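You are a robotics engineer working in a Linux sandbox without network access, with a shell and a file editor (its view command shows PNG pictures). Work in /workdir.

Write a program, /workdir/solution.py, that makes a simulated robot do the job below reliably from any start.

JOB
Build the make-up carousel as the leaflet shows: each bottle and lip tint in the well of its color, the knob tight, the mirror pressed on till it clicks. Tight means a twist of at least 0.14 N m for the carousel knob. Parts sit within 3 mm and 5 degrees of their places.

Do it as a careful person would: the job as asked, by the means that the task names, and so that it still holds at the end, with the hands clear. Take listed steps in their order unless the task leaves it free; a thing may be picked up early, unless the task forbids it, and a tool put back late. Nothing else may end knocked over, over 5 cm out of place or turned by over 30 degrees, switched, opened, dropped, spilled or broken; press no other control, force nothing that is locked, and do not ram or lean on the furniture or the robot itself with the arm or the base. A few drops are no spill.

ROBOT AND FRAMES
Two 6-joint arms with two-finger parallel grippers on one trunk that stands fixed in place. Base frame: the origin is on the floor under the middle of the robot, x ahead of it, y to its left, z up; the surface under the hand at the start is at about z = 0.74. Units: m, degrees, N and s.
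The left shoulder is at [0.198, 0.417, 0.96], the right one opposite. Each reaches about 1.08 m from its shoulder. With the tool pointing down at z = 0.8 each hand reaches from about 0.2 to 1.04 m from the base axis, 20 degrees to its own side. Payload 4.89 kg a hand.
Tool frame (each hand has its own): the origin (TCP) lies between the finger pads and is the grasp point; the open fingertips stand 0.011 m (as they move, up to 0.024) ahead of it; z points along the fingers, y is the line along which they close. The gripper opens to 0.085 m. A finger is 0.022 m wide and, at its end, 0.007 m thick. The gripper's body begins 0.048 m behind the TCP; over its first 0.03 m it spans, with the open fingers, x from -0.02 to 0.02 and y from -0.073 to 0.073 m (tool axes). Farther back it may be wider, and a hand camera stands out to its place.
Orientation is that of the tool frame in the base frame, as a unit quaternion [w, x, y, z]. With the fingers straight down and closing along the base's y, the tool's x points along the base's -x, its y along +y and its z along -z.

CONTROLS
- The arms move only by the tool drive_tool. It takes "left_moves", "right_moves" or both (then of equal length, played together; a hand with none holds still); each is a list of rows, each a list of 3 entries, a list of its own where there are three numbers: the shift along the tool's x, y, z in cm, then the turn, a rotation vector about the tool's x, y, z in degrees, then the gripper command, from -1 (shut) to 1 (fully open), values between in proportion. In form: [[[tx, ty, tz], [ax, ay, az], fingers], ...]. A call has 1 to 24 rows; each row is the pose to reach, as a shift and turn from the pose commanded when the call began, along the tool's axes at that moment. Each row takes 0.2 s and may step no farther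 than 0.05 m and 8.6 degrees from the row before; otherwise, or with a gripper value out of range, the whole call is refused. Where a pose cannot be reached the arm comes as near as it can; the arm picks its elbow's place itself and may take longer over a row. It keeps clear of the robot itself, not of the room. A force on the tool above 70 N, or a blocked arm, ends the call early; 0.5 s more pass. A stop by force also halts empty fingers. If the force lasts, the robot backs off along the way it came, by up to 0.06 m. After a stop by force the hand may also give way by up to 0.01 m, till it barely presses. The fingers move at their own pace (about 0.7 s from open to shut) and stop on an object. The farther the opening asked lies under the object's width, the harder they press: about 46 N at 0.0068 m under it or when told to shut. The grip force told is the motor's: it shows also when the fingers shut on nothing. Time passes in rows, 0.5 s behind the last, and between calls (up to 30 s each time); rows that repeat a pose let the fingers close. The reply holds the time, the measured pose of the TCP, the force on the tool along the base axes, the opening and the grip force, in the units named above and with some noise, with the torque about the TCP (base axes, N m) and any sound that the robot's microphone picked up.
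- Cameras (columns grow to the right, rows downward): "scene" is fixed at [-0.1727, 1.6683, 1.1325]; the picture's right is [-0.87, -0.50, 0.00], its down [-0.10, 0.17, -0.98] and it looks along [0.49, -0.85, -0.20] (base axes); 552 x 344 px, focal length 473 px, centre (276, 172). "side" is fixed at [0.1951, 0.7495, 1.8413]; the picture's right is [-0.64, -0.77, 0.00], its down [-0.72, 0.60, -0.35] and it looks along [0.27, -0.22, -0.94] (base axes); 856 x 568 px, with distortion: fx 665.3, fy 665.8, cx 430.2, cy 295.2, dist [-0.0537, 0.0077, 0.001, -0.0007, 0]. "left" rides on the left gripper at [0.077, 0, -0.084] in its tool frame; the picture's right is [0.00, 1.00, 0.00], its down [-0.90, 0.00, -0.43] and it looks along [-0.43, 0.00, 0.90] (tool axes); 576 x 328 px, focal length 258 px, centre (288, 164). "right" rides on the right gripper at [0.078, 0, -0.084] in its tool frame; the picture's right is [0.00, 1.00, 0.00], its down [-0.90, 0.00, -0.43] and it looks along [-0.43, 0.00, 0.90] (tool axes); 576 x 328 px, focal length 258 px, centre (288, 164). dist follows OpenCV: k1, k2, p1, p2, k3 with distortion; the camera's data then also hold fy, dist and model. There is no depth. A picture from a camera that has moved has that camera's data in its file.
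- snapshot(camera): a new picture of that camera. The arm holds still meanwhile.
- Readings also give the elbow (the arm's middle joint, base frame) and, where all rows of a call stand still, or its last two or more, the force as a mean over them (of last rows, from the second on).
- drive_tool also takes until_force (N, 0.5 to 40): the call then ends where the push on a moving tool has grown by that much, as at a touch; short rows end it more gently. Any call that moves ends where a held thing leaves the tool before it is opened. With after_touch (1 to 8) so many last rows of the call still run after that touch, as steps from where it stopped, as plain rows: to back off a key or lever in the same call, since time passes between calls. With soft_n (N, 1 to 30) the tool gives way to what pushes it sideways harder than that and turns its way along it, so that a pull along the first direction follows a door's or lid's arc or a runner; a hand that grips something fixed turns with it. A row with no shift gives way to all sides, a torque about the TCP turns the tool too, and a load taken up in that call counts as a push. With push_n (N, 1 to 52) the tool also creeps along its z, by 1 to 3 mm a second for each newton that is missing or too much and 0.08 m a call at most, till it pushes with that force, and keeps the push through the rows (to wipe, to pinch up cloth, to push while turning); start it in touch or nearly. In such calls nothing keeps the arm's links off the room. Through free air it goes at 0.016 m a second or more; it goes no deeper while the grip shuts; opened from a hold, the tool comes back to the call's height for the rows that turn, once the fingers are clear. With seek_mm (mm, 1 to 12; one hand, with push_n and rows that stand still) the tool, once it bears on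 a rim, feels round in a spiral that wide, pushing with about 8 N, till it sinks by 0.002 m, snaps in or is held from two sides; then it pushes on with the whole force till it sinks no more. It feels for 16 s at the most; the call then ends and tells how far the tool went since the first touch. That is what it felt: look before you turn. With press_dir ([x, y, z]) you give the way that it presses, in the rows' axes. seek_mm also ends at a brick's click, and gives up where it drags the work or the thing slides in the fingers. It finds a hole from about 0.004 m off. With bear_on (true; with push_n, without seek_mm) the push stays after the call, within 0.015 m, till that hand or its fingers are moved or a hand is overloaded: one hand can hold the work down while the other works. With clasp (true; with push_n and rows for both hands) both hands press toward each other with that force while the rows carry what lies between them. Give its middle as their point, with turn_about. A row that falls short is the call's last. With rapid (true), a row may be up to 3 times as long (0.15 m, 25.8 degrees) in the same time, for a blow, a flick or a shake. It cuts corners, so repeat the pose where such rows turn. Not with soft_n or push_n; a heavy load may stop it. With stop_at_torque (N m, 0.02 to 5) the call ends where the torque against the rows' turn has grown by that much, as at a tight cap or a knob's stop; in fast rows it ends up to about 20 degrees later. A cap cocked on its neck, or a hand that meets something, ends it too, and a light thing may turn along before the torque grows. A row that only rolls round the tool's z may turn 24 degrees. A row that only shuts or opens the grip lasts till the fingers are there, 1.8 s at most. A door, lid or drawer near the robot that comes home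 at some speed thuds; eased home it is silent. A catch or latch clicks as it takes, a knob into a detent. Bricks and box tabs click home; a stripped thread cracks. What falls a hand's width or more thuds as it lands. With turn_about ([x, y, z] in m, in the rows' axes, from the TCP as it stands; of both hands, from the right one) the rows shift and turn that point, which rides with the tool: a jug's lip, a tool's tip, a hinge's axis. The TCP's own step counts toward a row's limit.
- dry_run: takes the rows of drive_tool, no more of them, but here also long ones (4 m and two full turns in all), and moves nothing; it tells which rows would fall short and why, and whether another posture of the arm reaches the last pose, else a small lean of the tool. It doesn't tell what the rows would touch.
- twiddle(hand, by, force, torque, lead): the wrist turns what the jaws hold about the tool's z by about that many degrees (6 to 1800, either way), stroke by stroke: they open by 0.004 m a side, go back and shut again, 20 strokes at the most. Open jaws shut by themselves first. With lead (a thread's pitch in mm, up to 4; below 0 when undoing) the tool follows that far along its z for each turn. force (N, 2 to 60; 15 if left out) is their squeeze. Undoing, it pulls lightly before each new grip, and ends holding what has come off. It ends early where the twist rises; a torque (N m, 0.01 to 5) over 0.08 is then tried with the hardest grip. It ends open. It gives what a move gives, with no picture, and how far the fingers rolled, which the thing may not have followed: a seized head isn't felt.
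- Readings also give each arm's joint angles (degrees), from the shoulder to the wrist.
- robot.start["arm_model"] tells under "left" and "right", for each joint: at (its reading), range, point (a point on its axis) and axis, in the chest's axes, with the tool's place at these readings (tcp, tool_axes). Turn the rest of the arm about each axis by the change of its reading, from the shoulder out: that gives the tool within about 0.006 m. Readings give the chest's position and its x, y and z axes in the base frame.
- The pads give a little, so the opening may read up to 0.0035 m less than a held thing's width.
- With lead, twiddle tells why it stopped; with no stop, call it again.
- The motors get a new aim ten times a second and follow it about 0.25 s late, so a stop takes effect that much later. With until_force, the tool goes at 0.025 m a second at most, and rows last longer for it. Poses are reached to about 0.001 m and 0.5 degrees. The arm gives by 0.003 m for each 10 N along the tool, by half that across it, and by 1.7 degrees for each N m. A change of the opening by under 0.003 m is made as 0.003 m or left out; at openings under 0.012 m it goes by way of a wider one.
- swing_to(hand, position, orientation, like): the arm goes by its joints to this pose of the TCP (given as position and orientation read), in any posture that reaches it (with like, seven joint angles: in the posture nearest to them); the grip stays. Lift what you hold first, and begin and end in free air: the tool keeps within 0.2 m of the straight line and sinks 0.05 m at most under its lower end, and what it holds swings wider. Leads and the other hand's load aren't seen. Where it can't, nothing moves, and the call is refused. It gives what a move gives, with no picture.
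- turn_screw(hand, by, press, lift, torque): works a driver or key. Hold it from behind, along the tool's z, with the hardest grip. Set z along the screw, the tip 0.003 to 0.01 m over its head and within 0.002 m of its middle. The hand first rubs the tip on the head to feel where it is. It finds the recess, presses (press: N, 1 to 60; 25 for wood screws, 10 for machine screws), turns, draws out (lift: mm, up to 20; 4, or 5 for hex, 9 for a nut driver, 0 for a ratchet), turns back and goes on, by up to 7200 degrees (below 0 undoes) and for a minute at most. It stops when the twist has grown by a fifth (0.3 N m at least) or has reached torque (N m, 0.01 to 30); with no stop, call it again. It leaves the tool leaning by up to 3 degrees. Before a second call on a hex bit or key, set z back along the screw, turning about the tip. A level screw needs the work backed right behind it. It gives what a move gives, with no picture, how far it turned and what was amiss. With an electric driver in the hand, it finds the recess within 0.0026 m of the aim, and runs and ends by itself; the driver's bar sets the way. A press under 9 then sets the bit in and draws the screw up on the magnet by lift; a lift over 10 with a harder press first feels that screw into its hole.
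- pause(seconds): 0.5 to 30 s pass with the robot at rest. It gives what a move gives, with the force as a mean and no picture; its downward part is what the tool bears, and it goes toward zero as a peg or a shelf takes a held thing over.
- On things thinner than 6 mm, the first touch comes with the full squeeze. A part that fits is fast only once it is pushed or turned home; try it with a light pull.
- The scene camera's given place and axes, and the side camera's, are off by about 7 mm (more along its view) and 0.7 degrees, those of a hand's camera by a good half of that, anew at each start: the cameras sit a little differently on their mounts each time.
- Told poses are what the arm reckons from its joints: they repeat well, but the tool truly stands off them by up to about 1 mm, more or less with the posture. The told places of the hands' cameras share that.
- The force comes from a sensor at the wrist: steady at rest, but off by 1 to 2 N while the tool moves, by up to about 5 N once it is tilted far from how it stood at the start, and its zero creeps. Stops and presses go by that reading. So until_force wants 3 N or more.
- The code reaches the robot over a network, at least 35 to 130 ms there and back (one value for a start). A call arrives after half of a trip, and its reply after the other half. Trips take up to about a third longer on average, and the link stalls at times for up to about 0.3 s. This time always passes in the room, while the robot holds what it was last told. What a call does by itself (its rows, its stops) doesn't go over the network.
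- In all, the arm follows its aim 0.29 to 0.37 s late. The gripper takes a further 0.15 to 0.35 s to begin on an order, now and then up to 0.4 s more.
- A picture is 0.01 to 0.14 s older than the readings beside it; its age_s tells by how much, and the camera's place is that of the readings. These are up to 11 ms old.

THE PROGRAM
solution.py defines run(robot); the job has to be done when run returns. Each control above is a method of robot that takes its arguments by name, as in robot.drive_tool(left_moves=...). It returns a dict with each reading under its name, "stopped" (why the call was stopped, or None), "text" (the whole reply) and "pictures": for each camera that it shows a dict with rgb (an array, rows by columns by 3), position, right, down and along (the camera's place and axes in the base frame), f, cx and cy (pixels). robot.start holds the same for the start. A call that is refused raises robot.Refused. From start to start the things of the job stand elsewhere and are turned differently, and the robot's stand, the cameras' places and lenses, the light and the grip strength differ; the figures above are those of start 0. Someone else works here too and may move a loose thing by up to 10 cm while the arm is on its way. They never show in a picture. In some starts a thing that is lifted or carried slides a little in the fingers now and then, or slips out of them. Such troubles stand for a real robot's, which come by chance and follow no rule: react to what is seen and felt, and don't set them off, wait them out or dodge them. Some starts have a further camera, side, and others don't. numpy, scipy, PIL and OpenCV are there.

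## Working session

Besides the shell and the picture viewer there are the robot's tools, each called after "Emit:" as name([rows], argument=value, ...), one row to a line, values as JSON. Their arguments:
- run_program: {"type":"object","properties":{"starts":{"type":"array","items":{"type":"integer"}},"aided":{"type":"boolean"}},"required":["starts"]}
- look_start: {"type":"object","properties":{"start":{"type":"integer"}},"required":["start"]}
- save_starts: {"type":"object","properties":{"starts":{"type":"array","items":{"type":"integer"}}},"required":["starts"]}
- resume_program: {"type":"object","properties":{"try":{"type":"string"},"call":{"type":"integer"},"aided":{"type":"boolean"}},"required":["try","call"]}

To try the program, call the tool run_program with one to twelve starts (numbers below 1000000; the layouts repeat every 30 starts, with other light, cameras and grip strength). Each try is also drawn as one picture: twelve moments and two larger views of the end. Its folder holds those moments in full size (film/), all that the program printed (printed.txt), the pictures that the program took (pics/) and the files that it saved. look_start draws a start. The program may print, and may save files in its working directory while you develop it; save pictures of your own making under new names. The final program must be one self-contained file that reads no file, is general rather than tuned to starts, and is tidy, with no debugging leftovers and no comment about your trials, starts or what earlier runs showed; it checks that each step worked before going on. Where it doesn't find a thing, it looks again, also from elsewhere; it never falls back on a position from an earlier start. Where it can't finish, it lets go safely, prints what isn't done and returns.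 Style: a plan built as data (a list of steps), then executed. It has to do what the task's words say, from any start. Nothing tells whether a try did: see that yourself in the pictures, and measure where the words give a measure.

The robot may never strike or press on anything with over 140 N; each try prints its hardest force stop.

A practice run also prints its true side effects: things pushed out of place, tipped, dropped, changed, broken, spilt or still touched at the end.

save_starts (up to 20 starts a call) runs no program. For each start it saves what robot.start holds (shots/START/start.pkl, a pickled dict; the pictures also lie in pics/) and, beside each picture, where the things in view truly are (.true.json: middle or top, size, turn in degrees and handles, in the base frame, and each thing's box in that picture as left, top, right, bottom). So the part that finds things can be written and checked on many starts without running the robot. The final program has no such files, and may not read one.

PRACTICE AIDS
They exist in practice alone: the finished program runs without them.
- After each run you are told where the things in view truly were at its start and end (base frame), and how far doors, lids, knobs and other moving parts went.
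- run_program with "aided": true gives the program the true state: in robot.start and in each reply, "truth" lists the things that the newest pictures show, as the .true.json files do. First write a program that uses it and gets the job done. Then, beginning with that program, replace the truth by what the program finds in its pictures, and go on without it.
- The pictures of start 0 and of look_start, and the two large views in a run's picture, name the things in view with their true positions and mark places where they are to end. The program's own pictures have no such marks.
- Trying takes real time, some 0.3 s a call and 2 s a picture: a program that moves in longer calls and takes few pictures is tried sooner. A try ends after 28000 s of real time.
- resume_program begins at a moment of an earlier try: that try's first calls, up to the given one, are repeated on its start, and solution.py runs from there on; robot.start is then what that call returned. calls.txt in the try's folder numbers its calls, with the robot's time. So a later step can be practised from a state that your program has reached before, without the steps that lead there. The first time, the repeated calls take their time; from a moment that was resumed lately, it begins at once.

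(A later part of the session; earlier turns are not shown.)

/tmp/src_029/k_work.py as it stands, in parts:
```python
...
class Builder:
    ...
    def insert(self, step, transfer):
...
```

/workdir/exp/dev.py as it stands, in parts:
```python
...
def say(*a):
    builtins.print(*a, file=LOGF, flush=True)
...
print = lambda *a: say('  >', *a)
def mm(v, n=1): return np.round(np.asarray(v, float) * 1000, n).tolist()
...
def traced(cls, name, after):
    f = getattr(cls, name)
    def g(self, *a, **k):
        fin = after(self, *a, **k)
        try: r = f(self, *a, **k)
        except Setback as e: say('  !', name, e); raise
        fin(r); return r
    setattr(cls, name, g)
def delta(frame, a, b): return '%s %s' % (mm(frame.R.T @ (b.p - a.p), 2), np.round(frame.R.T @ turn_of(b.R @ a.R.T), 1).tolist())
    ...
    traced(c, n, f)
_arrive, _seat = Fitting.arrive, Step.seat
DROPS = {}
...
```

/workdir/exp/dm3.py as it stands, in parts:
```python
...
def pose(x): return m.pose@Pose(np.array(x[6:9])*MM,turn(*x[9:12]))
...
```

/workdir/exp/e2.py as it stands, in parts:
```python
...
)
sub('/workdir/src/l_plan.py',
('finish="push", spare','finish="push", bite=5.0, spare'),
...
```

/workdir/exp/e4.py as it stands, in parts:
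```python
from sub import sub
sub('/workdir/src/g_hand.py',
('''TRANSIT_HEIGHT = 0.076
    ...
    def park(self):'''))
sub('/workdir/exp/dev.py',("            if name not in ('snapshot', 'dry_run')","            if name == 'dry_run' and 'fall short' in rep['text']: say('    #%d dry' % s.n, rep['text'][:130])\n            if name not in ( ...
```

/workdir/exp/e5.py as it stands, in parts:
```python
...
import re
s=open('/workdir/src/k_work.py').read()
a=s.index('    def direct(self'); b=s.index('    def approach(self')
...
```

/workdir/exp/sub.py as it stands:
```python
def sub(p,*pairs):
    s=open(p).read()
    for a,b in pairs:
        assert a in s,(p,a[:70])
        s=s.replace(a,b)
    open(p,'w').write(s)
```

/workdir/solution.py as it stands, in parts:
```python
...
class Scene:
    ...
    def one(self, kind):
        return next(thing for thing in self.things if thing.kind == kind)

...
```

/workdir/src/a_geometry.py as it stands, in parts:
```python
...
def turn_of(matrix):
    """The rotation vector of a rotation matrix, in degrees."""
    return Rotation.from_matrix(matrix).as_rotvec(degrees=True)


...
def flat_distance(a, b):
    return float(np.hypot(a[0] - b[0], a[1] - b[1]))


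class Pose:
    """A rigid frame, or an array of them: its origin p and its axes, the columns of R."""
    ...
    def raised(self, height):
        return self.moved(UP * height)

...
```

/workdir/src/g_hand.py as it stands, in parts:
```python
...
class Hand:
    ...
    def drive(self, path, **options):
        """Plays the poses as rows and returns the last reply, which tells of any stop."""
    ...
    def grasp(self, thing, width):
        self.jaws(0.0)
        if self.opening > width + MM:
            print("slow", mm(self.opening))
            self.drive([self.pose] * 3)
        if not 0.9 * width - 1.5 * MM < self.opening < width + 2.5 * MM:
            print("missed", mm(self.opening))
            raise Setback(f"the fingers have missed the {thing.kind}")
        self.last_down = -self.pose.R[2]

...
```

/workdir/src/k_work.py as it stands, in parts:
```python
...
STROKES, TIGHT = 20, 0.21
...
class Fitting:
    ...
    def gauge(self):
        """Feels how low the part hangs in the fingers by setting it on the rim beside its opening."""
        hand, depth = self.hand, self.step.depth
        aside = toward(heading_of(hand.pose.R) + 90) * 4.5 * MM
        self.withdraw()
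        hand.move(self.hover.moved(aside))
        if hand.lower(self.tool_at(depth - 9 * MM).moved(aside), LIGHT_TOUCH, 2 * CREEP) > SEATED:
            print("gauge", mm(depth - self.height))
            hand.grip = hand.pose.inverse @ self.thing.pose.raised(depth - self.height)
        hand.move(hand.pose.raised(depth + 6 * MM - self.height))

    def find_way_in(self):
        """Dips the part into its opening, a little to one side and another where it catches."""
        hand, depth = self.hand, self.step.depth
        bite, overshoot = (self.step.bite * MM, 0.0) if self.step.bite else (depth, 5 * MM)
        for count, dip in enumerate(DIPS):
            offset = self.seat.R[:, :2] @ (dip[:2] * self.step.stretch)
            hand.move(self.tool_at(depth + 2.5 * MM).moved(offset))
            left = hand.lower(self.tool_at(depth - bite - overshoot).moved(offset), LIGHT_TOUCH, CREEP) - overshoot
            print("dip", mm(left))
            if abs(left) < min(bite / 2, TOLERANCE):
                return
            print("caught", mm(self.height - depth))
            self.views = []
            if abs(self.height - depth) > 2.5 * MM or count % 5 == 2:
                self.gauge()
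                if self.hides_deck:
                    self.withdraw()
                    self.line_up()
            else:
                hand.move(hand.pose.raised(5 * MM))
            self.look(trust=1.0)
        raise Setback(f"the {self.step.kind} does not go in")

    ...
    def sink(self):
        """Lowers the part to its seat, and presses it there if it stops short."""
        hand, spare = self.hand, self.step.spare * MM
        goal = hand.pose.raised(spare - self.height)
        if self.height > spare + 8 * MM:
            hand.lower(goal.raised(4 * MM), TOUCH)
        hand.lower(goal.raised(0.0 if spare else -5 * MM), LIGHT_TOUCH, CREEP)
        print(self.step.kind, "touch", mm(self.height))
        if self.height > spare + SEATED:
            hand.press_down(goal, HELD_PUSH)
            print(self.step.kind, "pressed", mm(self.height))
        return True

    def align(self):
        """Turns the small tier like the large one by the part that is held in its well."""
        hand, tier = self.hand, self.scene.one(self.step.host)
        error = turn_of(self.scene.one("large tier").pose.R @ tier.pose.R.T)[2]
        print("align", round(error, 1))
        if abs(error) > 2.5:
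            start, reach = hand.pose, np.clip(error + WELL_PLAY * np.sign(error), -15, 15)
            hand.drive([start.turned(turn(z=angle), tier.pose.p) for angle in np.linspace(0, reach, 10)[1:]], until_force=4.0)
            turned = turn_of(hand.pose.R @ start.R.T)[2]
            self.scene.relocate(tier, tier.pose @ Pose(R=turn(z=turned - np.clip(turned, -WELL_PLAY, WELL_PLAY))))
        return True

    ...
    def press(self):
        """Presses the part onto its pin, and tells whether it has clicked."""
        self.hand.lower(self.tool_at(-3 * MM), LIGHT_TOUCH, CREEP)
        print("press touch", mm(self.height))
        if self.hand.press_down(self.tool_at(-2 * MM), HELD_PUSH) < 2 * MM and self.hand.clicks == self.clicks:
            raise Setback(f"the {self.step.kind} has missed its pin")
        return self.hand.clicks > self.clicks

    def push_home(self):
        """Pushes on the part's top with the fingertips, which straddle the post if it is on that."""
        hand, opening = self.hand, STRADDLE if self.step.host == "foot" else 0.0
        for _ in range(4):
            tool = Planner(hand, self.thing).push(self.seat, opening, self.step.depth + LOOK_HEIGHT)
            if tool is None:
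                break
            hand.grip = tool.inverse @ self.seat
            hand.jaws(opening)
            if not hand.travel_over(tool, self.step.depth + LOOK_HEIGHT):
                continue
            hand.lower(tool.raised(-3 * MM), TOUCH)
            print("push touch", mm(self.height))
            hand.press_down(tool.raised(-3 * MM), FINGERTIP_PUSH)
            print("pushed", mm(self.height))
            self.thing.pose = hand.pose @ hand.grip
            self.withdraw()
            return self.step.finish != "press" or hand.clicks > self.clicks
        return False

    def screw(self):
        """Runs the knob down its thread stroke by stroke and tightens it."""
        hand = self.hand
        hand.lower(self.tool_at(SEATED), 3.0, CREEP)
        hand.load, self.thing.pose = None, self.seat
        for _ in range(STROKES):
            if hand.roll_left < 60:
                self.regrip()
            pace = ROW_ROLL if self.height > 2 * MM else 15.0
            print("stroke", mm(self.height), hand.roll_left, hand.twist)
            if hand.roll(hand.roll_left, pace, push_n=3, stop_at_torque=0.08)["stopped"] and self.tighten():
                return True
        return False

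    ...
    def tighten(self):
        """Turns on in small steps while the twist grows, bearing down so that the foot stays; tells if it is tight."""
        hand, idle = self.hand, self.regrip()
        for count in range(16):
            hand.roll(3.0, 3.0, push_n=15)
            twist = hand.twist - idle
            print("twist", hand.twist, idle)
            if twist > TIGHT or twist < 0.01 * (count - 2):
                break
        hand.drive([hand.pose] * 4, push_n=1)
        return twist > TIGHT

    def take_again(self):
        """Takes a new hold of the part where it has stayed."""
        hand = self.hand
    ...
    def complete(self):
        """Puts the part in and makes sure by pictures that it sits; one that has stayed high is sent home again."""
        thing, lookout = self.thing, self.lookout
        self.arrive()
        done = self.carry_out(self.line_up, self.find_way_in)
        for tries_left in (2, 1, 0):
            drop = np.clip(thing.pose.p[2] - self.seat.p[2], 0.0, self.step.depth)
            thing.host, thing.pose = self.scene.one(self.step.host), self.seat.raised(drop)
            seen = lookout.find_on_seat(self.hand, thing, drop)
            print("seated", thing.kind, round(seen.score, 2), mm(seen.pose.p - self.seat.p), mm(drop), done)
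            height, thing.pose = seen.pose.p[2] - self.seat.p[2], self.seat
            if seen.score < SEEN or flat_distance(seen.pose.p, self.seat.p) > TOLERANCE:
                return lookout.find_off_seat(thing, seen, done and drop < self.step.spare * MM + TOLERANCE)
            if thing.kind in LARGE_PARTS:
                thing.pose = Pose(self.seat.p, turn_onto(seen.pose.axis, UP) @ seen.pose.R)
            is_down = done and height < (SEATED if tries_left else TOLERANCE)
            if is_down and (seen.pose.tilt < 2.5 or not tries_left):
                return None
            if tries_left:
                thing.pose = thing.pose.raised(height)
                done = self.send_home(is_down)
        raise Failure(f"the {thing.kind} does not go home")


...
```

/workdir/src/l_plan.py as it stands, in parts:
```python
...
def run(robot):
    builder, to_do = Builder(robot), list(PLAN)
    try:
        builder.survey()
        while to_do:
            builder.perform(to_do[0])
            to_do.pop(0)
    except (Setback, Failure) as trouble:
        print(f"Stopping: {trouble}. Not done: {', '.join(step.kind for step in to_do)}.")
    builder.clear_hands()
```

```bash
cd /workdir && cat src/i_grasp.py src/b_parts.py
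```

```text
# ---------------------------------------------------------------------------
# Choosing how to take a part so that it can also be put in its place
# ---------------------------------------------------------------------------

ALL_ROUND = range(0, 360, 15)
HOVER = 0.06
LEAST_ROOM, AMPLE_ROOM = 1.2 * MM, 8 * MM
# The gap beside each open finger, and what it costs.
GAPS = {6 * MM: 0.0, 3 * MM: 4.0}
SIGHT_LINE = Solids((Pose(CAMERA_ON_TOOL.p, turn_onto(UP, -CAMERA_ON_TOOL.p)), [cylinder(1, 0, 75)]))


@dataclass(frozen=True)
class Hold:
    """Where the pads may press on a part: the line of contact in its frame and its width there (mm).

    twist turns the hold about that line, in degrees.
    """
    width: float
    start: tuple
    end: tuple
    headings: tuple = ALL_ROUND
    cost: float = 0.0
    twist: float = 0.0


def band(width, low, high, headings=ALL_ROUND, cost=0.0):
    return Hold(width, (0, 0, low), (0, 0, high), headings, cost)


def across(width, half_thickness, level, cost=0.0, twist=0.0):
    """A hold on two opposite edges of a plate."""
    return Hold(width, (0, -half_thickness, level), (0, half_thickness, level), (90, 270), cost, twist)


HOLDS = {
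    "bearing": [band(47.6, 0, 8.6)],
    "large tier": [band(25.2, 14, 33.6)],
    "divider": [band(4, 20, 50, (0, 180)), band(56, 15, 40, (90, 270), 35.0), across(56, 2, 36, 45.0)],
    "spacer": [band(25.4, 14, 45.9)],
    "small tier": [band(25.6, 14, 37.7)],
    "washer": [band(25.6, -2, 1.5), band(25.6, 0.5, 4, cost=40.0)],
    "knob": [band(29.8, 0, 15.7)],
    "mirror": [across(2 * MIRROR_RADIUS, 2.5, MIRROR_CENTRE, 0.5 * abs(twist), twist) for twist in range(-60, 61, 20)]
              + [band(21.4, 0, 12.2, (90, 270), 30.0)],
    **{f"{colour} bottle": [band(15.7, 35, 61.3)] for colour in BOTTLES},
    **{f"{colour} tint": [band(18, 30, 65.4)] for colour in TINTS},
}


@dataclass(frozen=True, eq=False)
class Grasp:
    """A way to hold a part: the tool's pose in the part's frame."""
    tool: Pose
    width: float
    cost: float


@functools.cache
def grasps_of(hold):
    """The grasps of a hold at heading zero; the less of the pads bears, the more one costs."""
    line = np.linspace(hold.start, hold.end, 40) * MM
    length, tip = math.dist(hold.start, hold.end), tip_reach(hold.width * MM)
    anchors = np.linspace(hold.start, hold.end, int(length / 3.5) + 2) * MM
    back = Pose(R=turn(z=-hold.headings[0]))
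    back = back @ Pose().turned(turn(*unit(line[-1] - line[0]) * hold.twist), line[0])
    grasps = []
    slants = [(lean, bite) for lean in np.arange(-135, 136, 7.5)
              for bite in ((0, 1.2, 2.5) if length < 6 else (0,) if abs(lean) < 55 else (0, 5))]
    for (lean, bite), aside, anchor in itertools.product(slants, (0, -4.5, 4.5, -8.5, 8.5), anchors):
        tool = Pose(anchor, tool_axes(hold.headings[0], lean)) @ Pose([-aside * MM, 0, bite * MM - tip])
        on_pad = tool.inverse @ line
        margin = np.minimum(11 * MM - np.abs(on_pad[:, 0]), tip - on_pad[:, 2])
        contact = length * np.clip(margin / (2 * MM), 0, 1).mean()
        if contact > 0.45 * min(length, 17.0):
            cost = hold.cost + 35 * max(0.0, 1 - contact / min(length, 24.0)) + 0.25 * abs(aside)
            grasps.append(Grasp(back @ tool, hold.width * MM, cost))
    return grasps


@functools.cache
def gripper_solids(opening):
    return Solids((Pose(), gripper_pieces(opening)))


@functools.cache
def gripper_core(opening):
    """Points well inside the gripper."""
    shrunk = [replace(piece, half=piece.half - 3 * MM) for piece in gripper_pieces(opening)]
    points = np.vstack([surface_points([piece], 0.015) for piece in shrunk])
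    return points[points[:, 2] > -0.13]


def both_ways_up(thing):
    over = thing.pose.turned(thing.pose.R @ turn(x=180) @ thing.pose.R.T, thing.middle)
    return [thing.pose, over][:1 + thing.shape.flips]


@dataclass
class Landing:
    """A pose in which a part may be let go, the height of the way down to it, and what it costs:
    as it is, and turned about the part's axis."""
    pose: Pose
    rise: float
    cost: float = 0.0
    spin_cost: float = 0.0


@dataclass
class Transfer:
    """How a part that stands at source gets to its goal, and how wide the fingers open at either end."""
    hand: Hand
    grasp: Grasp
    source: Pose
    goal: Pose
    opening: float
    release: float
    cost: float


class Access:
    """What it costs to come straight down to a part in one pose, for each grasp of a hold and each heading.

    The costs are rough at first; settle adds what the room round the gripper costs.
    """
    CELL, CELLS = 3 * MM, 160

    def __init__(self, planner, hold, part, rise, wanted):
        self.planner, self.hand, self.scene = planner, planner.hand, planner.hand.scene
        self.part, self.rise, self.width = part, rise, hold.width * MM
        self.cloud = part @ planner.thing.shape.cloud
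        sunk = -self.scene.height_over_ground(self.cloud)
        self.sunk = sunk if sunk > -2 * MM else 0.0
        spins = Pose.stack([Pose(R=turn(z=heading)) for heading in hold.headings])
        self.tools = part @ spins @ Pose.stack([grasp.tool for grasp in grasps_of(hold)])[:, None]
        lean = np.degrees(np.arccos(np.clip(-self.tools.axis[..., 2], -1, 1)))
        self.costs = np.where((lean < 76) & wanted[:, None], 0.06 * lean + 0.002 * lean ** 2, np.inf)
        self.openings = np.zeros(self.costs.shape)
        for cost_of in (self.arm_cost, self.ground_cost, self.skyline_cost):
            places = np.argwhere(np.isfinite(self.costs))
            for first in range(0, len(places), 500):
                some = tuple(places[first:first + 500].T)
                self.costs[some] += cost_of(self.tools[some])

    def arm_cost(self, tools):
        costs = np.maximum(self.hand.effort(tools), self.hand.effort(tools.raised(self.rise)))
        return np.where(self.hand.shuns(tools), np.inf, costs)

    def ground_cost(self, tools):
        corners = tools.raised(self.sunk) @ gripper_solids(self.width).corners
        return np.where((corners[..., 2] - self.scene.ground(corners)).min(1) > 0.4 * MM, 0.0, np.inf)

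    def cells(self, points):
        index = np.round((points - self.part.p)[..., :2] / self.CELL).astype(int) + self.CELLS // 2
        return tuple(np.moveaxis(np.clip(index, 0, self.CELLS), -1, 0))

    def skyline(self):
        """The height of the highest thing over each place round the part."""
        points, heights = np.vstack([self.planner.obstacles, self.cloud]), np.zeros([self.CELLS + 1] * 2)
        np.maximum.at(heights, self.cells(points), points[:, 2])
        return np.pad(heights[1:-1, 1:-1], 1)

    def skyline_cost(self, tools):
        core = tools @ gripper_core(self.width + 2 * min(GAPS))
        return np.where((core[..., 2] > self.skyline[self.cells(core)]).all(1), 0.0, np.inf)

    def settle(self, *index):
        """Makes one cost exact, and tells whether it was rough till now."""
        if self.openings[index]:
            return False
        tool, options = self.tools[index], [(np.inf, FULL_OPENING)]
        if self.scene.is_above_ground(gripper_solids(self.width), tool.raised(self.sunk)):
            for gap, cost in GAPS.items():
                opening = self.width + 2 * gap
                if cost < min(options)[0] and all(
                        clearance(gripper_solids(opening), tool.raised(height), self.cloud, 0.003) > 2 * MM
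                        for height in (0.0, 0.01, 0.02)):
                    options.append((cost + self.planner.room_cost(tool, self.width, opening, self.rise), opening))
        cost, self.openings[index] = min(options)
        self.costs[index] += cost
        return True


class Planner:
    """Plans for one hand and one thing, as if the things in without were gone."""

    def __init__(self, hand, thing, without=()):
        self.hand, self.thing, self.scene = hand, thing, hand.scene
        self.obstacles = self.scene.obstacles([thing, *without])
        self.strays = [other for other in self.scene.loose() if other not in (thing, *without) and other.kind != "foot"]

    def room_cost(self, tool, width, opening, rise):
        solids = gripper_solids(opening)
        hull = tool @ solids.corners
        low, high = hull.min(0) - AMPLE_ROOM, hull.max(0) + AMPLE_ROOM + UP * rise
        near = self.obstacles[((self.obstacles > low) & (self.obstacles < high)).all(1)]
        room = clearance(gripper_solids(width), tool, near, AMPLE_ROOM)
        for height in np.arange(0, min(rise, near[:, 2].max(initial=0.0) - low[2]), 0.008):
            if room >= LEAST_ROOM:
                room = min(room, clearance(solids, tool.raised(height), near, AMPLE_ROOM))
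        if room < LEAST_ROOM:
            return np.inf
        return 20 * (1 - room / AMPLE_ROOM) ** 2 + 8 * (clearance(SIGHT_LINE, tool, near, 0.004) < 0.003)

    def is_clear(self, landing):
        """Whether no loose part stands where this one is to come down."""
        solids = Solids((Pose(), self.thing.shape.pieces))
        return all(clearance(solids, landing.pose.raised(height), other.pose @ other.shape.cloud) > 2 * MM
                   for other in self.strays for height in np.arange(0, 0.05, 0.004)
                   if flat_distance(other.middle, landing.pose.p) < other.shape.extent + self.thing.shape.extent)

    def sources(self):
        return [(hold, Access(self, hold, pose, HOVER, np.ones(len(grasps_of(hold)), bool)))
                for hold in HOLDS[self.thing.kind] for pose in both_ways_up(self.thing)]

    def choices(self, landings, suits):
        """Each grasp that may serve at both ends, behind the least that it can cost."""
        for landing, (hold, start) in itertools.product(filter(self.is_clear, landings), self.sources):
            grasps = grasps_of(hold)
            wanted = np.isfinite(start.costs.min(1)) & [suits(grasp) for grasp in grasps]
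            if wanted.any():
                end = Access(self, hold, landing.pose, landing.rise, wanted)
                spin_costs = np.where(np.eye(len(hold.headings)), 0.0, landing.spin_cost) + landing.cost
                for index in np.flatnonzero(np.isfinite(end.costs.min(1))):
                    extra = spin_costs + grasps[index].cost
                    yield (start.costs[index, :, None] + end.costs[index] + extra).min(), index, hold, start, end, extra

    def transfer(self, landings, suits=lambda grasp: True):
        """The best way to take the thing and let it go at one of the landings, or None."""
        best, limit, checks = None, 1000.0, 0
        for least, index, hold, start, end, extra in sorted(self.choices(landings, suits), key=lambda choice: choice[0]):
            while least < limit and checks < (400 if best else 2000):
                costs = start.costs[index, :, None] + end.costs[index] + extra
                least, (first, last) = costs.min(), np.unravel_index(costs.argmin(), costs.shape)
                if least < limit and (start.settle(index, first) or end.settle(index, last)):
                    checks += 1
                elif least < limit:
                    grasp = replace(grasps_of(hold)[index], tool=start.part.inverse @ start.tools[index, first])
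                    best = Transfer(self.hand, grasp, start.part, end.tools[index, last] @ grasp.tool.inverse,
                                    start.openings[index, first], end.openings[index, last], least)
                    limit = least - 1.0
        return best

    def push(self, pose, opening, rise):
        """The tool's best pose with its fingertips on the middle of the thing's top, or None."""
        top, options = pose @ (UP * self.thing.shape.height), []
        for heading, lean in itertools.product(ALL_ROUND, (0, 20, -20, 38, 46, -46)):
            tool = Pose(top, tool_axes(heading, lean)) @ Pose([-np.sign(lean) * 11 * MM, 0, -tip_reach(opening)])
            cost = 0.2 * abs(lean) + max(self.hand.effort(tool), self.hand.effort(tool.raised(rise)))
            if cost < np.inf and not self.hand.shuns(tool) and self.scene.is_above_ground(gripper_solids(opening), tool):
                options.append((cost + self.room_cost(tool.raised(2 * MM), opening, opening, rise), tool))
        cost, tool = min(options, key=lambda option: option[0], default=(np.inf, None))
        return tool if cost < np.inf else None

    def rests(self):
        """Poses in which the thing can be left on the tray, the most upright first, each with its landings."""
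        shape = self.thing.shape
        spots = list(self.scene.free_spots(self.thing, self.hand.arm.base, 2))
        for stance, spot in itertools.product(shape.stances(), spots):
            if stance.tilt < 1:
                yaws = range(0, 180, 45) if shape.symmetry == 180 else [0]
                rights_itself = shape.height < 2.2 * shape.radius and not shape.symmetry
                tipped = [Pose(spot, turn(*toward(way) * 25)) for way in range(0, 360, 90) if rights_itself]
                yield ([Landing(Pose(spot, turn(z=yaw)), HOVER) for yaw in yaws]
                       + [Landing(self.scene.on_ground(shape, pose), HOVER, 25.0) for pose in tipped])
            elif stance.tilt > 80:
                for yaw in range(0, 360, 45):
                    yield [Landing(Pose(spot, turn(z=yaw)) @ stance, HOVER)]


# ---------------------------------------------------------------------------
# The parts of the kit. Each frame stands in the middle of the part's underside.
# ---------------------------------------------------------------------------

BOTTLES = ("red", "teal", "yellow", "blue")
TINTS = ("pink", "orange", "purple", "brown")
KIT = ("foot", "bearing", "large tier", *["divider"] * 4, *[f"{colour} bottle" for colour in BOTTLES], "spacer",
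       "small tier", "washer", "knob", *[f"{colour} tint" for colour in TINTS], "mirror")
LARGE_PARTS = ["foot", "large tier", "small tier"]
TABLE_LEVEL, TRAY_THICKNESS = 0.740, 0.008
PLATE = 5.2
SLOT_RADIUS = 57.0
MIRROR_RADIUS, MIRROR_CENTRE = 26.0, 41.0
WELLS = {colour: toward(45 + 90 * i)[:2] * 65.0 for i, colour in enumerate(BOTTLES)}
WELLS |= {colour: toward(90 * i)[:2] * 38.0 for i, colour in enumerate(TINTS)}


def rim(radius, level, at=(0.0, 0.0)):
    """A round edge that takes up no room, as that of a hole or a thin lip."""
    return cylinder(radius, level, level, "", "t", at)


def slot_pieces(index):
    frame = Pose(R=turn(z=90 * index))
    return [box((35, 81), (side * 2.25, side * 5.25), (PLATE, 16.6), "cream", "x", frame)
            for side in (-1, 1)] + [
        box((start, start + 3), (-5.3, 5.3), (PLATE, 15), "cream", "", frame)
        for start in (25.5, 85.6)]


def well_pieces(colours, radius, top):
    return [cylinder(radius, PLATE, top, colour, "tbs", WELLS[colour]) for colour in colours]


def mirror_layer(radius, back, front, paint, edges):
    """A layer of the mirror's plate, whose glass faces -y."""
    return cylinder(radius, back, front, paint, edges, (0, 0, MIRROR_CENTRE), turn(x=90))


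@dataclass
class Shape:
    """A kind of part.

    symmetry: the turn about its axis after which it looks the same, 0 for a round part.
    flips: either end may be up. tilts: the tilts at which it can rest.
    """
    pieces: list
    height: float
    symmetry: float = 0.0
    flips: bool = False
    tilts: tuple = (0,)

    def __post_init__(self):
        self.cloud = surface_points(self.pieces, 4 * MM)
        self.middle = UP * self.height / 2
        self.radius = float(np.hypot(self.cloud[:, 0], self.cloud[:, 1]).max())
        self.shiny = {piece.paint for piece in self.pieces} <= {"gold", "steel", ""}
        self.extent = float(np.linalg.norm(self.cloud - self.middle, axis=1).max())

    def stances(self):
        """Its poses at rest, with its middle over the origin."""
        poses = [Pose(-turn(x=tilt) @ self.middle, turn(x=tilt)) for tilt in self.tilts]
        poses = [pose.raised(-Solids((pose, self.pieces)).lowest()) for pose in poses]
        return [Pose() if pose.tilt < 1 else pose for pose in poses]


SHAPES = {
    "foot": Shape([cylinder(60, 0, 4), cylinder(70, 4, 17, "marble", "tb"), cylinder(67.1, 17, 20.3, "marble", "t"),
                   cylinder(4.7, 20.3, 146.5, "", "s"), cylinder(3.9, 146.5, 160.3, "", "ts")], 0.1615),
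    "bearing": Shape([cylinder(23.8, 0.3, 8.5, "steel", "tb"), rim(5.1, 8.5)], 0.0088, 0, True, (0, 15)),
    "large tier": Shape([cylinder(92, 0, PLATE, "cream"), rim(92.2, 7.7), cylinder(13, PLATE, 33.5, "cream", "ts"),
                         rim(5.1, 33.5), *well_pieces(BOTTLES, 17.05, 16.0),
                         *[piece for i in range(4) for piece in slot_pieces(i)]], 0.034, 360),
    "divider": Shape([box((-28, 28), (-2, 2), (2, 40.5), "rose", "z"), box((-26, 26), (-2, 2), (0, 3), "rose"),
                      box((-18.5, 18.5), (-2, 2), (0, 50), "rose", "x"),
                      *[cylinder(radius, -2, 2, "rose", "s", (side * (28 - radius), 0, level), turn(x=90))
                        for side in (-1, 1) for radius, level in ((2, 2), (9.5, 40.5))]], 0.050, 180, tilts=(0, 90)),
    "spacer": Shape([cylinder(12.7, 0, 45.9, "gold", "tbs"), rim(6.7, 45.9)], 0.046, 0, True, (0, 90)),
    "small tier": Shape([cylinder(54, 0, PLATE, "cream"), rim(54.3, 7.7), cylinder(12.9, PLATE, 37.6, "cream", "ts"),
                         rim(5.2, 37.6), *well_pieces(TINTS, 12.0, 16.4)], 0.038, 360),
    "washer": Shape([cylinder(12.8, 0, 1.5, "iron", "t"), rim(4.4, 1.5)], 0.0015, 0, True),
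    "knob": Shape([cylinder(13.5, 0, 1.5, "gold"), cylinder(15, 1.5, 15.7, "gold", "tbs"),
                   cylinder(12, 15.7, 19.2, "gold"), cylinder(5, 19.2, 29, "gold", "ts"), rim(4.2, 0)], 0.0295, tilts=(0, 22, 90, 127)),
    "mirror": Shape([cylinder(10.7, 0, 12.2, "gold", "tbs"), cylinder(6, 12.2, 16, "gold"),
                     mirror_layer(24, -3.5, -1.5, "gold", "b"), mirror_layer(MIRROR_RADIUS, -1.5, 3.5, "gold", "tbs"),
                     mirror_layer(23.5, 3.0, 3.7, "", "t")], 0.067, 360, tilts=(97, -97)),
    "cup": Shape([cylinder(12.3, 0, 6, "shade", "tb"), rim(9.6, 6)], 0.006),
    "peg": Shape([cylinder(4.2, 0, 10, "shade", "tbs")], 0.010),
    "pedestal": Shape([cylinder(8, 0, 8.8), cylinder(4.2, 8.8, 14.8, "", "t")], 0.015),
    "rack": Shape([box((-35, 35), (side * 2.4, side * 6.4), (0, 10)) for side in (-1, 1)], 0.010, 180),
}
SHAPES |= {f"{colour} bottle": Shape([cylinder(12, 0, 1.8, colour), cylinder(13.7, 1.8, 28, colour, "bs"),
                                      cylinder(11.5, 28, 33.6, colour), cylinder(7.85, 33.6, 61, "black", "tbs")],
                                     0.062, tilts=(0, 90))
           for colour in BOTTLES}
SHAPES |= {f"{colour} tint": Shape([cylinder(8.6, 0.5, 22, "gold", "bs"), cylinder(9, 22, 65.3, colour, "tbs")],
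                                   0.066, tilts=(0, 90))
           for colour in TINTS}

# Parts that come on a stand, with the height at which they rest on it.
STANDS = {"divider": ("rack", 0.0), "washer": ("pedestal", 8.8 * MM)}
SHAPES |= {f"{kind} on {stand}": Shape(
    [replace(piece, pose=piece.pose.raised(height)) for piece in SHAPES[kind].pieces] + SHAPES[stand].pieces,
    SHAPES[kind].height + height, SHAPES[kind].symmetry) for kind, (stand, height) in STANDS.items()}


@dataclass(eq=False)
class Thing:
    """A part as the program believes it to stand."""
    kind: str
    pose: Pose
    score: float = 0.0
    host: "Thing" = None

    @property
    def shape(self):
        return SHAPES[self.kind]

    @property
    def placed(self):
        return self.pose, self.shape.pieces

    @property
    def middle(self):
        return self.pose @ self.shape.middle
```

```bash
cd /workdir && cp -r src old/src_042 && cat exp/sub.py && python - <<'E'
import sys; sys.path.insert(0,'exp')
from sub import sub
sub('src/k_work.py',
('''            print("gauge", mm(depth - self.height))\n''',''),
('''            print("dip", mm(left))\n''',''),
('''            print("caught", mm(self.height - depth))\n''',''),
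('''        print(self.step.kind, "touch", mm(self.height))\n''',''),
('''            print(self.step.kind, "pressed", mm(self.height))\n''',''),
('''        print("align", round(error, 1))\n''',''),
('''        print("press touch", mm(self.height))\n''',''),
('''            print("push touch", mm(self.height))\n''',''),
('''            print("pushed", mm(self.height))\n''',''),
('''            print("stroke", mm(self.height), hand.roll_left, hand.twist)\n''',''),
('''            print("twist", hand.twist, idle)\n''',''),
('''            print("seated", thing.kind, round(seen.score, 2), mm(seen.pose.p - self.seat.p), mm(drop), done)\n''',''),
('''        hand.drive([hand.pose] * 4, push_n=1)
        return twist > TIGHT
''','''        hand.drive([hand.pose] * 4, push_n=1)
        if twist > TIGHT:
            print(f"The {self.step.kind} is tight at {twist:.2f} N m.")
        return twist > TIGHT
'''))
sub('src/g_hand.py',
('''            print("slow", mm(self.opening))\n''',''),
('''            print("missed", mm(self.opening))\n''',''))
sub('src/l_plan.py',
('''            to_do.pop(0)
''','''            to_do.pop(0)
        print("The carousel is built, and the mirror has clicked.")
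'''))
sub('exp/dev.py',
('''_arrive, _seat =''','''FIT = []
def t_fitting(self, *a):
    def fin(r): FIT[:] = [self]
    return fin
def t_height(label):
    def after(self, *a, **k):
        def fin(r):
            if FIT and FIT[0].hand is self and self.grip is not None and flat_distance(self.pose.p, FIT[0].seat.p) < 0.12:
                say('  > %s h=%s left=%s tw=%s' % (label, mm(FIT[0].height), mm(r) if isinstance(r, float) else '', self.twist))
        return fin
    return after
def t_gauge(self):
    g = self.hand.grip; return lambda r: say('  > gauge', delta(Pose(), g, self.hand.grip))
def t_seated(self, hand, thing, drop):
    seat = thing.pose.raised(-drop); return lambda seen: say('  > seated', thing.kind, round(seen.score, 2), mm(seen.pose.p - seat.p), 't%.1f' % seen.pose.tilt, 'drop', mm(drop), 'clicks', hand.clicks)
def t_align(self):
    say('  > align', round(turn_of(self.scene.one('large tier').pose.R @ self.scene.one('small tier').pose.R.T)[2], 1)); return lambda r: 0
def t_grasp(self, thing, width):
    return lambda r: 0
for c, n, f in ((Fitting, '__init__', t_fitting), (Hand, 'lower', t_height('lower')), (Hand, 'press_down', t_height('pressed')), (Hand, 'roll', t_height('roll')), (Fitting, 'gauge', t_gauge), (Lookout, 'find_on_seat', t_seated), (Fitting, 'align', t_align)):
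    traced(c, n, f)
_arrive, _seat ='''))
E
cat build.sh; ./build.sh && grep -n 'print\|mm(' solution.py && python -c "import solution" && sed -n 1,60p src/a_geometry.py
```

```text
def sub(p,*pairs):
    s=open(p).read()
    for a,b in pairs:
        assert a in s,(p,a[:70])
        s=s.replace(a,b)
    open(p,'w').write(s)
#!/bin/sh
# usage: build.sh [extra files appended]
cd /workdir && cat src/*.py "$@" > solution.py && python3 -m py_compile solution.py
2325:            print(f"The {self.step.kind} is tight at {twist:.2f} N m.")
2548:                print(f"Looking again: {setback}.")
2561:                print(f"Trying again: {setback}.")
2594:        print("The carousel is built, and the mirror has clicked.")
2596:        print(f"Stopping: {trouble}. Not done: {', '.join(step.kind for step in to_do)}.")
import collections
import contextlib
import functools
import itertools
import math
from dataclasses import dataclass, replace

import cv2
import numpy as np
from scipy import ndimage
from scipy.spatial import KDTree
from scipy.spatial.transform import Rotation

# ---------------------------------------------------------------------------
# Frames and solids
# ---------------------------------------------------------------------------

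MM = 0.001
UP = np.array([0.0, 0.0, 1.0])
BOX_CORNERS = np.array(list(itertools.product((-1.0, 1.0), repeat=3)))
RIM_POINTS = np.array([[np.cos(a), np.sin(a), z] for a in np.arange(20) * np.pi / 10 for z in (-1, 1)])


def unit(vector):
    vector = np.asarray(vector, float)
    return vector / (np.linalg.norm(vector, axis=-1, keepdims=True) + 1e-12)


def dot(a, b):
    return (a * b).sum(-1)


def turn(x=0.0, y=0.0, z=0.0):
    """The rotation matrix of a rotation vector in degrees."""
    return cv2.Rodrigues(np.radians([float(x), float(y), float(z)]))[0]


def turn_of(matrix):
    """The rotation vector of a rotation matrix, in degrees."""
    return Rotation.from_matrix(matrix).as_rotvec(degrees=True)


def turn_onto(source, target):
    """The shortest rotation that takes one direction to another."""
    return Rotation.align_vectors([target], [source])[0].as_matrix()


def angle_between(a, b):
    return float(np.degrees(np.arccos(np.clip(unit(a) @ unit(b), -1.0, 1.0))))


def bearing_of(vector):
    return float(np.degrees(np.arctan2(vector[1], vector[0])))


def toward(degrees):
    return np.array([np.cos(np.radians(degrees)), np.sin(np.radians(degrees)), 0.0])


def wrap(degrees, period=360.0):
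```

```bash
cd /workdir && cat src/h_search.py
```

```text
# ---------------------------------------------------------------------------
# Finding the tray and the parts in pictures
# ---------------------------------------------------------------------------

SEARCH_PITCH = 3 * MM
TRAY_BORDER = 5.5 * MM
FOUND, SURE = 0.48, 0.68
# About how high over a large part's underside a thing that has fallen onto it comes to lie.
DECK_LEVELS = {"foot": 22 * MM, "large tier": 12 * MM, "small tier": 12 * MM}


def painted(views, points, paint):
    """The mean over the views of a paint at these points, and how many views show each."""
    total, count = np.zeros((2, *points.shape[:-1]))
    for view in views:
        pixels = view.project(points)
        shown = view.contains(pixels) & (sample(view.uncovered(), pixels) > 0.99)
        total += shown * sample(view.paint(paint), pixels)
        count += shown
    return total / np.maximum(count, 1), count


def largest_patch(mask, least):
    labels, count = ndimage.label(ndimage.binary_opening(mask, iterations=3))
    sizes = np.bincount(labels.ravel())[1:]
    return labels == sizes.argmax() + 1 if count and sizes.max() > least else None


def find_tray(views, level):
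    """The tray's frame (y away from the robot) and half sizes, and whether all of it was seen."""
    pitch = 0.003
    grid = level_grid(Pose([0.7, 0.0, level], turn(z=20)), (0.8, 1.2), pitch)
    purple, seen = painted(views, grid, "tray")
    region = largest_patch(purple > 0.45, 0.01 / pitch ** 2)
    if region is None:
        return None
    centre, size, angle = cv2.minAreaRect(grid[region][:, :2].astype(np.float32))
    if size[0] < size[1]:
        size, angle = size[::-1], angle + 90
    if toward(angle + 90)[:2] @ centre < 0:
        angle += 180
    tray, half = Pose([*centre, level], turn(z=angle)), np.array(size) / 2 + TRAY_BORDER
    around = (np.abs((tray.inverse @ grid)[..., :2]) < half + 0.02).all(-1)
    return tray, half, (seen[around] > 0).mean() > 0.95


def find_leaflet(scene, views):
    """The ends of the leaflet's lower edge; if it isn't seen, all the room behind the tray."""
    pitch, (half_length, half_depth) = 0.003, scene.tray_half
    behind = scene.tray @ Pose([0.0, half_depth + 0.14, -TRAY_THICKNESS])
    grid = level_grid(behind, (half_length + 0.1, 0.13), pitch)
    white = ndimage.binary_closing(painted(views, grid, "steel")[0] > 0.55, iterations=3)
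    region = largest_patch(white, 0.008 / pitch ** 2)
    if region is not None:
        hull = cv2.convexHull((behind.inverse @ grid[region])[:, :2].astype(np.float32))
        corners = np.pad(cv2.approxPolyDP(hull, 0.008, True)[:, 0], ((0, 0), (0, 1)))
        left, right = max(zip(corners, np.roll(corners, -1, 0)), key=lambda side: side[1][0] - side[0][0])
        if right[0] - left[0] > 0.3:
            return behind @ np.array([left + 0.02 * unit(left - right), right + 0.02 * unit(right - left)])
    return behind @ np.array([[-half_length, -0.12, 0.0], [half_length, -0.12, 0.0]])


@functools.cache
def probes(kind, up):
    """Points just inside the part, which show their piece's paint from above, and just outside, which don't."""
    shape, groups, eye = SHAPES[kind], {}, np.multiply(up, 10.0)
    solids = Solids((Pose(), shape.pieces))
    for piece in shape.pieces:
        if piece.paint:
            skin = piece.pose.inverse @ surface_points([piece], 5 * MM)
            inside = piece.pose @ (skin * np.maximum(1 - 2 * MM / piece.half, 0.0))
            inside = inside[[bool(solids.pieces[index].paint) for index in solids.cast(eye, inside - eye)[1]]]
            outside = piece.pose @ (skin * (1 + 5 * MM / piece.half))
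            outside = outside[solids.distance(outside) > 3 * MM]
            groups.setdefault((piece.paint, 1.0), []).extend(inside)
            groups.setdefault((piece.paint, -0.5), []).extend(outside)
    chance = np.random.default_rng(0)
    return {key: chance.permutation(points)[:40] for key, points in groups.items() if points}


class PaintVolume:
    """How strongly the views agree on a paint at each place over the table, or over a large part."""

    def __init__(self, scene, views, known, region=None, deck=None):
        self.scene, self.views, self.layers = scene, views, {}
        self.masks = [view.uncovered([thing for thing in known if not (deck and thing.kind in LARGE_PARTS)])
                      for view in views]
        if deck:
            centre = deck.pose.p + UP * DECK_LEVELS[deck.kind]
            self.grid = level_grid(Pose(centre, scene.tray.R), [deck.shape.radius + 0.015] * 2, SEARCH_PITCH)
            self.on_table = np.linalg.norm(self.grid - centre, axis=-1) < deck.shape.radius + 0.015
            return
        centre, half = region or (scene.tray.p, scene.tray_half + (0.14, 0.12))
        self.grid = level_grid(Pose(centre, scene.tray.R), half, SEARCH_PITCH)
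        self.grid[..., 2] = scene.ground(self.grid)
        table = sum(painted(views, self.grid, paint)[0] for paint in ("tray", "wood")) > 0.6
        self.on_table = ndimage.binary_fill_holes(
            ndimage.distance_transform_edt(~ndimage.binary_opening(table, iterations=3)) < 9)
        if scene.leaflet.n:
            self.on_table &= KDTree(scene.leaflet.data[:, :2]).query(self.grid[..., :2])[0] > 0.012

    def layer(self, paint, index):
        if (paint, index) not in self.layers:
            points = (self.grid + UP * index * SEARCH_PITCH).astype(np.float32)
            total, count = np.zeros((2, *points.shape[:2]), np.float32)
            for view, mask in zip(self.views, self.masks):
                pixels = view.project(points).astype(np.float32)
                shown = cv2.remap(mask, pixels, None, cv2.INTER_NEAREST) > 0
                total += shown * sample(view.paint(paint), pixels)
                count += shown
            self.layers[paint, index] = np.pad((total / (count + 0.3)) ** 1.3, 40)
        return self.layers[paint, index]

    def match(self, kind, stance):
        """For each place of the grid, how well the part in that stance explains the paints."""
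        (rows, columns), groups = self.grid.shape[:2], probes(kind, tuple(stance.R[2].round(2)))
        merits = {paint: np.zeros((rows, columns), np.float32) for paint, _ in groups}
        for (paint, sign), points in groups.items():
            cells = np.round((stance @ points) / SEARCH_PITCH).astype(int)
            cells = cells[(cells[:, 2] >= 0) & (cells[:, 2] < 26)] + (40, 40, 0)
            for x, y, z in cells:
                merits[paint] += self.layer(paint, z)[y:y + rows, x:x + columns] * np.float32(sign / len(cells))
        floors = [np.maximum(merit, 0) + (0.01 if paint in BOTTLES + TINTS else 0.1) for paint, merit in merits.items()]
        return np.prod(floors, 0) ** (1 / len(floors)) * self.on_table

    def seeds(self, kind, stance, count):
        """The likeliest places of the part in one stance, each with its poses for all turns."""
        shape, paints = SHAPES[kind], {piece.paint for piece in SHAPES[kind].pieces}
        self.layers = {key: layer for key, layer in self.layers.items() if key[0] in paints}
        period = shape.symmetry if stance.tilt < 1 else 180 if shape.flips and stance.tilt > 89 else 360
        stances = [Pose(R=turn(z=yaw)) @ stance for yaw in np.arange(0, max(period, 1), 10)]
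        merits = np.array([self.match(kind, each).astype(np.float16) for each in stances])
        best = merits.max(0).astype(np.float32)
        peaks = np.argwhere((best == ndimage.maximum_filter(best, 7)) & (best > max(0.12, 0.4 * best.max())))
        for y, x in sorted(peaks, key=lambda peak: -best[tuple(peak)])[:count]:
            top, left = max(0, y - 4), max(0, x - 4)
            near = merits[:, top:y + 5, left:x + 5]
            spots = [np.unravel_index(each.argmax(), each.shape) for each in near]
            order = np.argsort(-near.max((1, 2)))[:36 if shape.shiny else 4]
            yield [Pose(self.grid[top + spots[k][0], left + spots[k][1]], self.scene.tray.R) @ stances[k]
                   for k in order]


def agreement(thing, views, others, shifts=np.zeros((1, 3))):
    """How well the pictures bear out the thing's edges and paints, from 0 to 1, for each shift."""
    around = [other.placed for other in others if other is not thing]
    solids = Solids(thing.placed)
    (support, spill), paints = np.zeros((2, 2, len(shifts))), collections.defaultdict(float)
    for view in views:
        edges = outline(view, thing, around, 3.0 if len(shifts) == 1 else 4.5)
        if len(edges.points) < 8 or edges.share < 0.25:
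            continue
        moves = view.project(thing.middle + shifts) - view.project(thing.middle)
        support += view.edge_support(edges, moves)
        inner = view.pixels_around(thing, 12)
        pixels = np.vstack([inner, edges.pixels + 2.5 * edges.normals, edges.pixels - 2.5 * edges.normals])
        depth, index = solids.cast(view.camera.p, view.rays(pixels))
        shown = depth < in_the_way(view, thing, around).cast(view.camera.p, view.rays(pixels), MM)[0]
        hit, count = np.isfinite(depth)[len(inner):], len(edges.pixels)
        spilt = ~hit & np.roll(hit, count)
        names = np.array([piece.paint for piece in solids.pieces])[index]
        for name in set(names[shown]) - {""}:
            paints[name] += tally(view.paint(name), pixels[shown & (names == name)], moves)
            beside = pixels[len(inner):][spilt & (np.roll(names[len(inner):], count) == name)]
            spill += tally(view.paint(name), beside, moves)
    if not paints:
        return np.zeros(len(shifts))
    sums, counts = np.swapaxes(list(paints.values()), 0, 1)
    colour = np.minimum(np.average(sums / counts, 0, counts ** 0.5) / 0.7, 1.0) * (1 - 0.6 * spill[0] / (spill[1] + 1))
    return (support[0] / support[1]) ** 0.7 * colour ** 0.5


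def by_score(thing):
    return thing.score


def shift_grid(reach, pitch, heights):
    ticks = np.arange(-reach, reach + pitch / 2, pitch)
    return np.stack(np.meshgrid(ticks, ticks, heights), -1).reshape(-1, 3) * MM


def shifted(thing, views, others, shifts):
    scores = agreement(thing, views, others, shifts)
    return Thing(thing.kind, thing.pose.moved(shifts[scores.argmax()]), scores.max())


def fitted(thing, views, others):
    thing = Thing(thing.kind, thing.pose)
    fit([thing], [resting_tie(thing, views)], views, others, reaches=(2.5, 2, 2, 1.5))
    thing.score = agreement(thing, views, others)[0]
    return thing


def fitted_upright(thing, views, others):
    thing = Thing(thing.kind, thing.pose)
    upright = Pose(thing.pose.p, turn_onto(thing.pose.axis, UP) @ thing.pose.R)
    fit([thing], [Tie(upright, (2, 2, 0.5), (0.05, 0.05, 10))], views, others, search=6)
    thing.score = agreement(thing, views, others)[0]
    return thing


def wobbles(thing):
    """The thing turned a little about those of its axes about which it can be, and would look, different."""
    tipped = thing.pose.tilt > 2 or thing.shape.symmetry == 360
    axes = thing.pose.R.T[[tipped or thing.kind == "divider", tipped, thing.shape.symmetry > 0]]
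    return [Thing(thing.kind, thing.pose.turned(turn(*axis * angle), thing.middle))
            for axis in axes for angle in (-12, -8, -4, 4, 8, 12)]


def best_of(kind, poses, views, others):
    """The thing that fits the views best, starting from about these poses."""
    deep = len(views) > 2
    coarse = shift_grid(7.5, 1.5, np.arange(-8, 9, 4) if deep else [0])
    fine = shift_grid(4.5, 0.75, np.arange(-6, 7, 1.5) if deep else [0])
    near = shift_grid(3, 1, np.arange(-6, 7, 2) if deep else [0])
    trials = sorted((shifted(Thing(kind, pose), views, others, coarse) for pose in poses), key=by_score)[-3:]
    if trials[-1].score < 0.25:
        return trials[-1]
    best = max((fitted(thing, views, others) for thing in trials), key=by_score)
    for _ in range(4):
        in_doubt = 0.3 < best.score and (best.score < SURE or best.pose.tilt > 2)
        turned = [shifted(thing, views, others, near) for thing in wobbles(best) if in_doubt]
        other = max([shifted(best, views, others, fine), *turned], key=by_score)
        if other not in turned and best.pose.gap(other.pose)[0] < 0.8 * MM:
            break
        other = fitted(other, views, others)
        if other.score < best.score + 0.005:
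            break
        best = other
    return best


def likeliest(kind, poses, views, others):
    return max((Thing(kind, pose, agreement(Thing(kind, pose), views, others)[0]) for pose in poses), key=by_score)


def best_spin(thing, views, others, spins):
    """The thing as the views show it to be turned about its axis, if it is a tier or the mirror."""
    spins = spins if thing.shape.symmetry == 360 else [0]
    return likeliest(thing.kind, [thing.pose @ Pose(R=turn(z=spin)) for spin in spins], views, others)


def overlap(a, b):
    """Whether two things take up much of the same room."""
    small, large = sorted((a, b), key=lambda thing: thing.shape.extent)
    if np.linalg.norm(a.middle - b.middle) > a.shape.extent + b.shape.extent:
        return False
    return (Solids(large.placed).distance(small.pose @ small.shape.cloud[::3]) < 1.5 * MM).mean() > 0.25


def resting_tie(thing, views):
    """A resting part's freedom in a fit: several views may also tell its height and a lean."""
    if thing.pose.tilt < 2:
        upright = Pose(thing.pose.p, turn_onto(thing.pose.axis, UP) @ thing.pose.R)
        return Tie(upright, (6, 6, 3 if len(views) > 2 else 0.7), (0.05, 0.05, 10), Pose(thing.middle))
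    if len(views) > 2:
        return Tie(thing.pose, (6, 6, 3), (5, 5, 10), Pose(thing.middle))
    return Tie(thing.pose, (6, 6, 0.7), (0.3, 0.3, 10), Pose(thing.middle))


def search(scene, views, kinds, known, region=None, least=FOUND, deck=None):
    """The things of these kinds that the views show beside the known ones, and their stands."""
    volume, found = PaintVolume(scene, views, known, region, deck), []
    candidates = {kind: [] for kind in kinds}
    for kind, things in candidates.items():
        forms = [f"{kind} on {STANDS[kind][0]}", kind] if kind in STANDS and not deck else [kind]
        for form, stance in [(form, stance) for form in forms for stance in SHAPES[form].stances()]:
            for poses in volume.seeds(form, stance, kinds.count(kind) + 3):
                if sum(thing.score > SURE for thing in things) >= kinds.count(kind):
                    break
                if not any(overlap(Thing(form, poses[0]), other) for other in known):
                    things.append(best_of(form, poses, views, known))
    wanted = list(kinds)
    ranked = sorted(((kind, thing) for kind, things in candidates.items() for thing in things),
                    key=lambda pair: -pair[1].score - 0.05 * (pair[0] != pair[1].kind))
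    for kind, thing in ranked:
        if kind in wanted and thing.score > 0.7 * least and not any(overlap(thing, other) for other in found):
            wanted.remove(kind)
            found.append(thing)
    for index, thing in enumerate(found if len(found) > 1 else []):
        found[index] = best_of(thing.kind, [thing.pose], views, known + found[:index] + found[index + 1:])
    return [part for thing in found if thing.score > least for part in off_stand(thing)]


def off_stand(thing):
    kind, _, stand = thing.kind.partition(" on ")
    if not stand:
        return [thing]
    return [Thing(kind, thing.pose @ Pose(UP * STANDS[kind][1]), thing.score), Thing(stand, thing.pose)]
```

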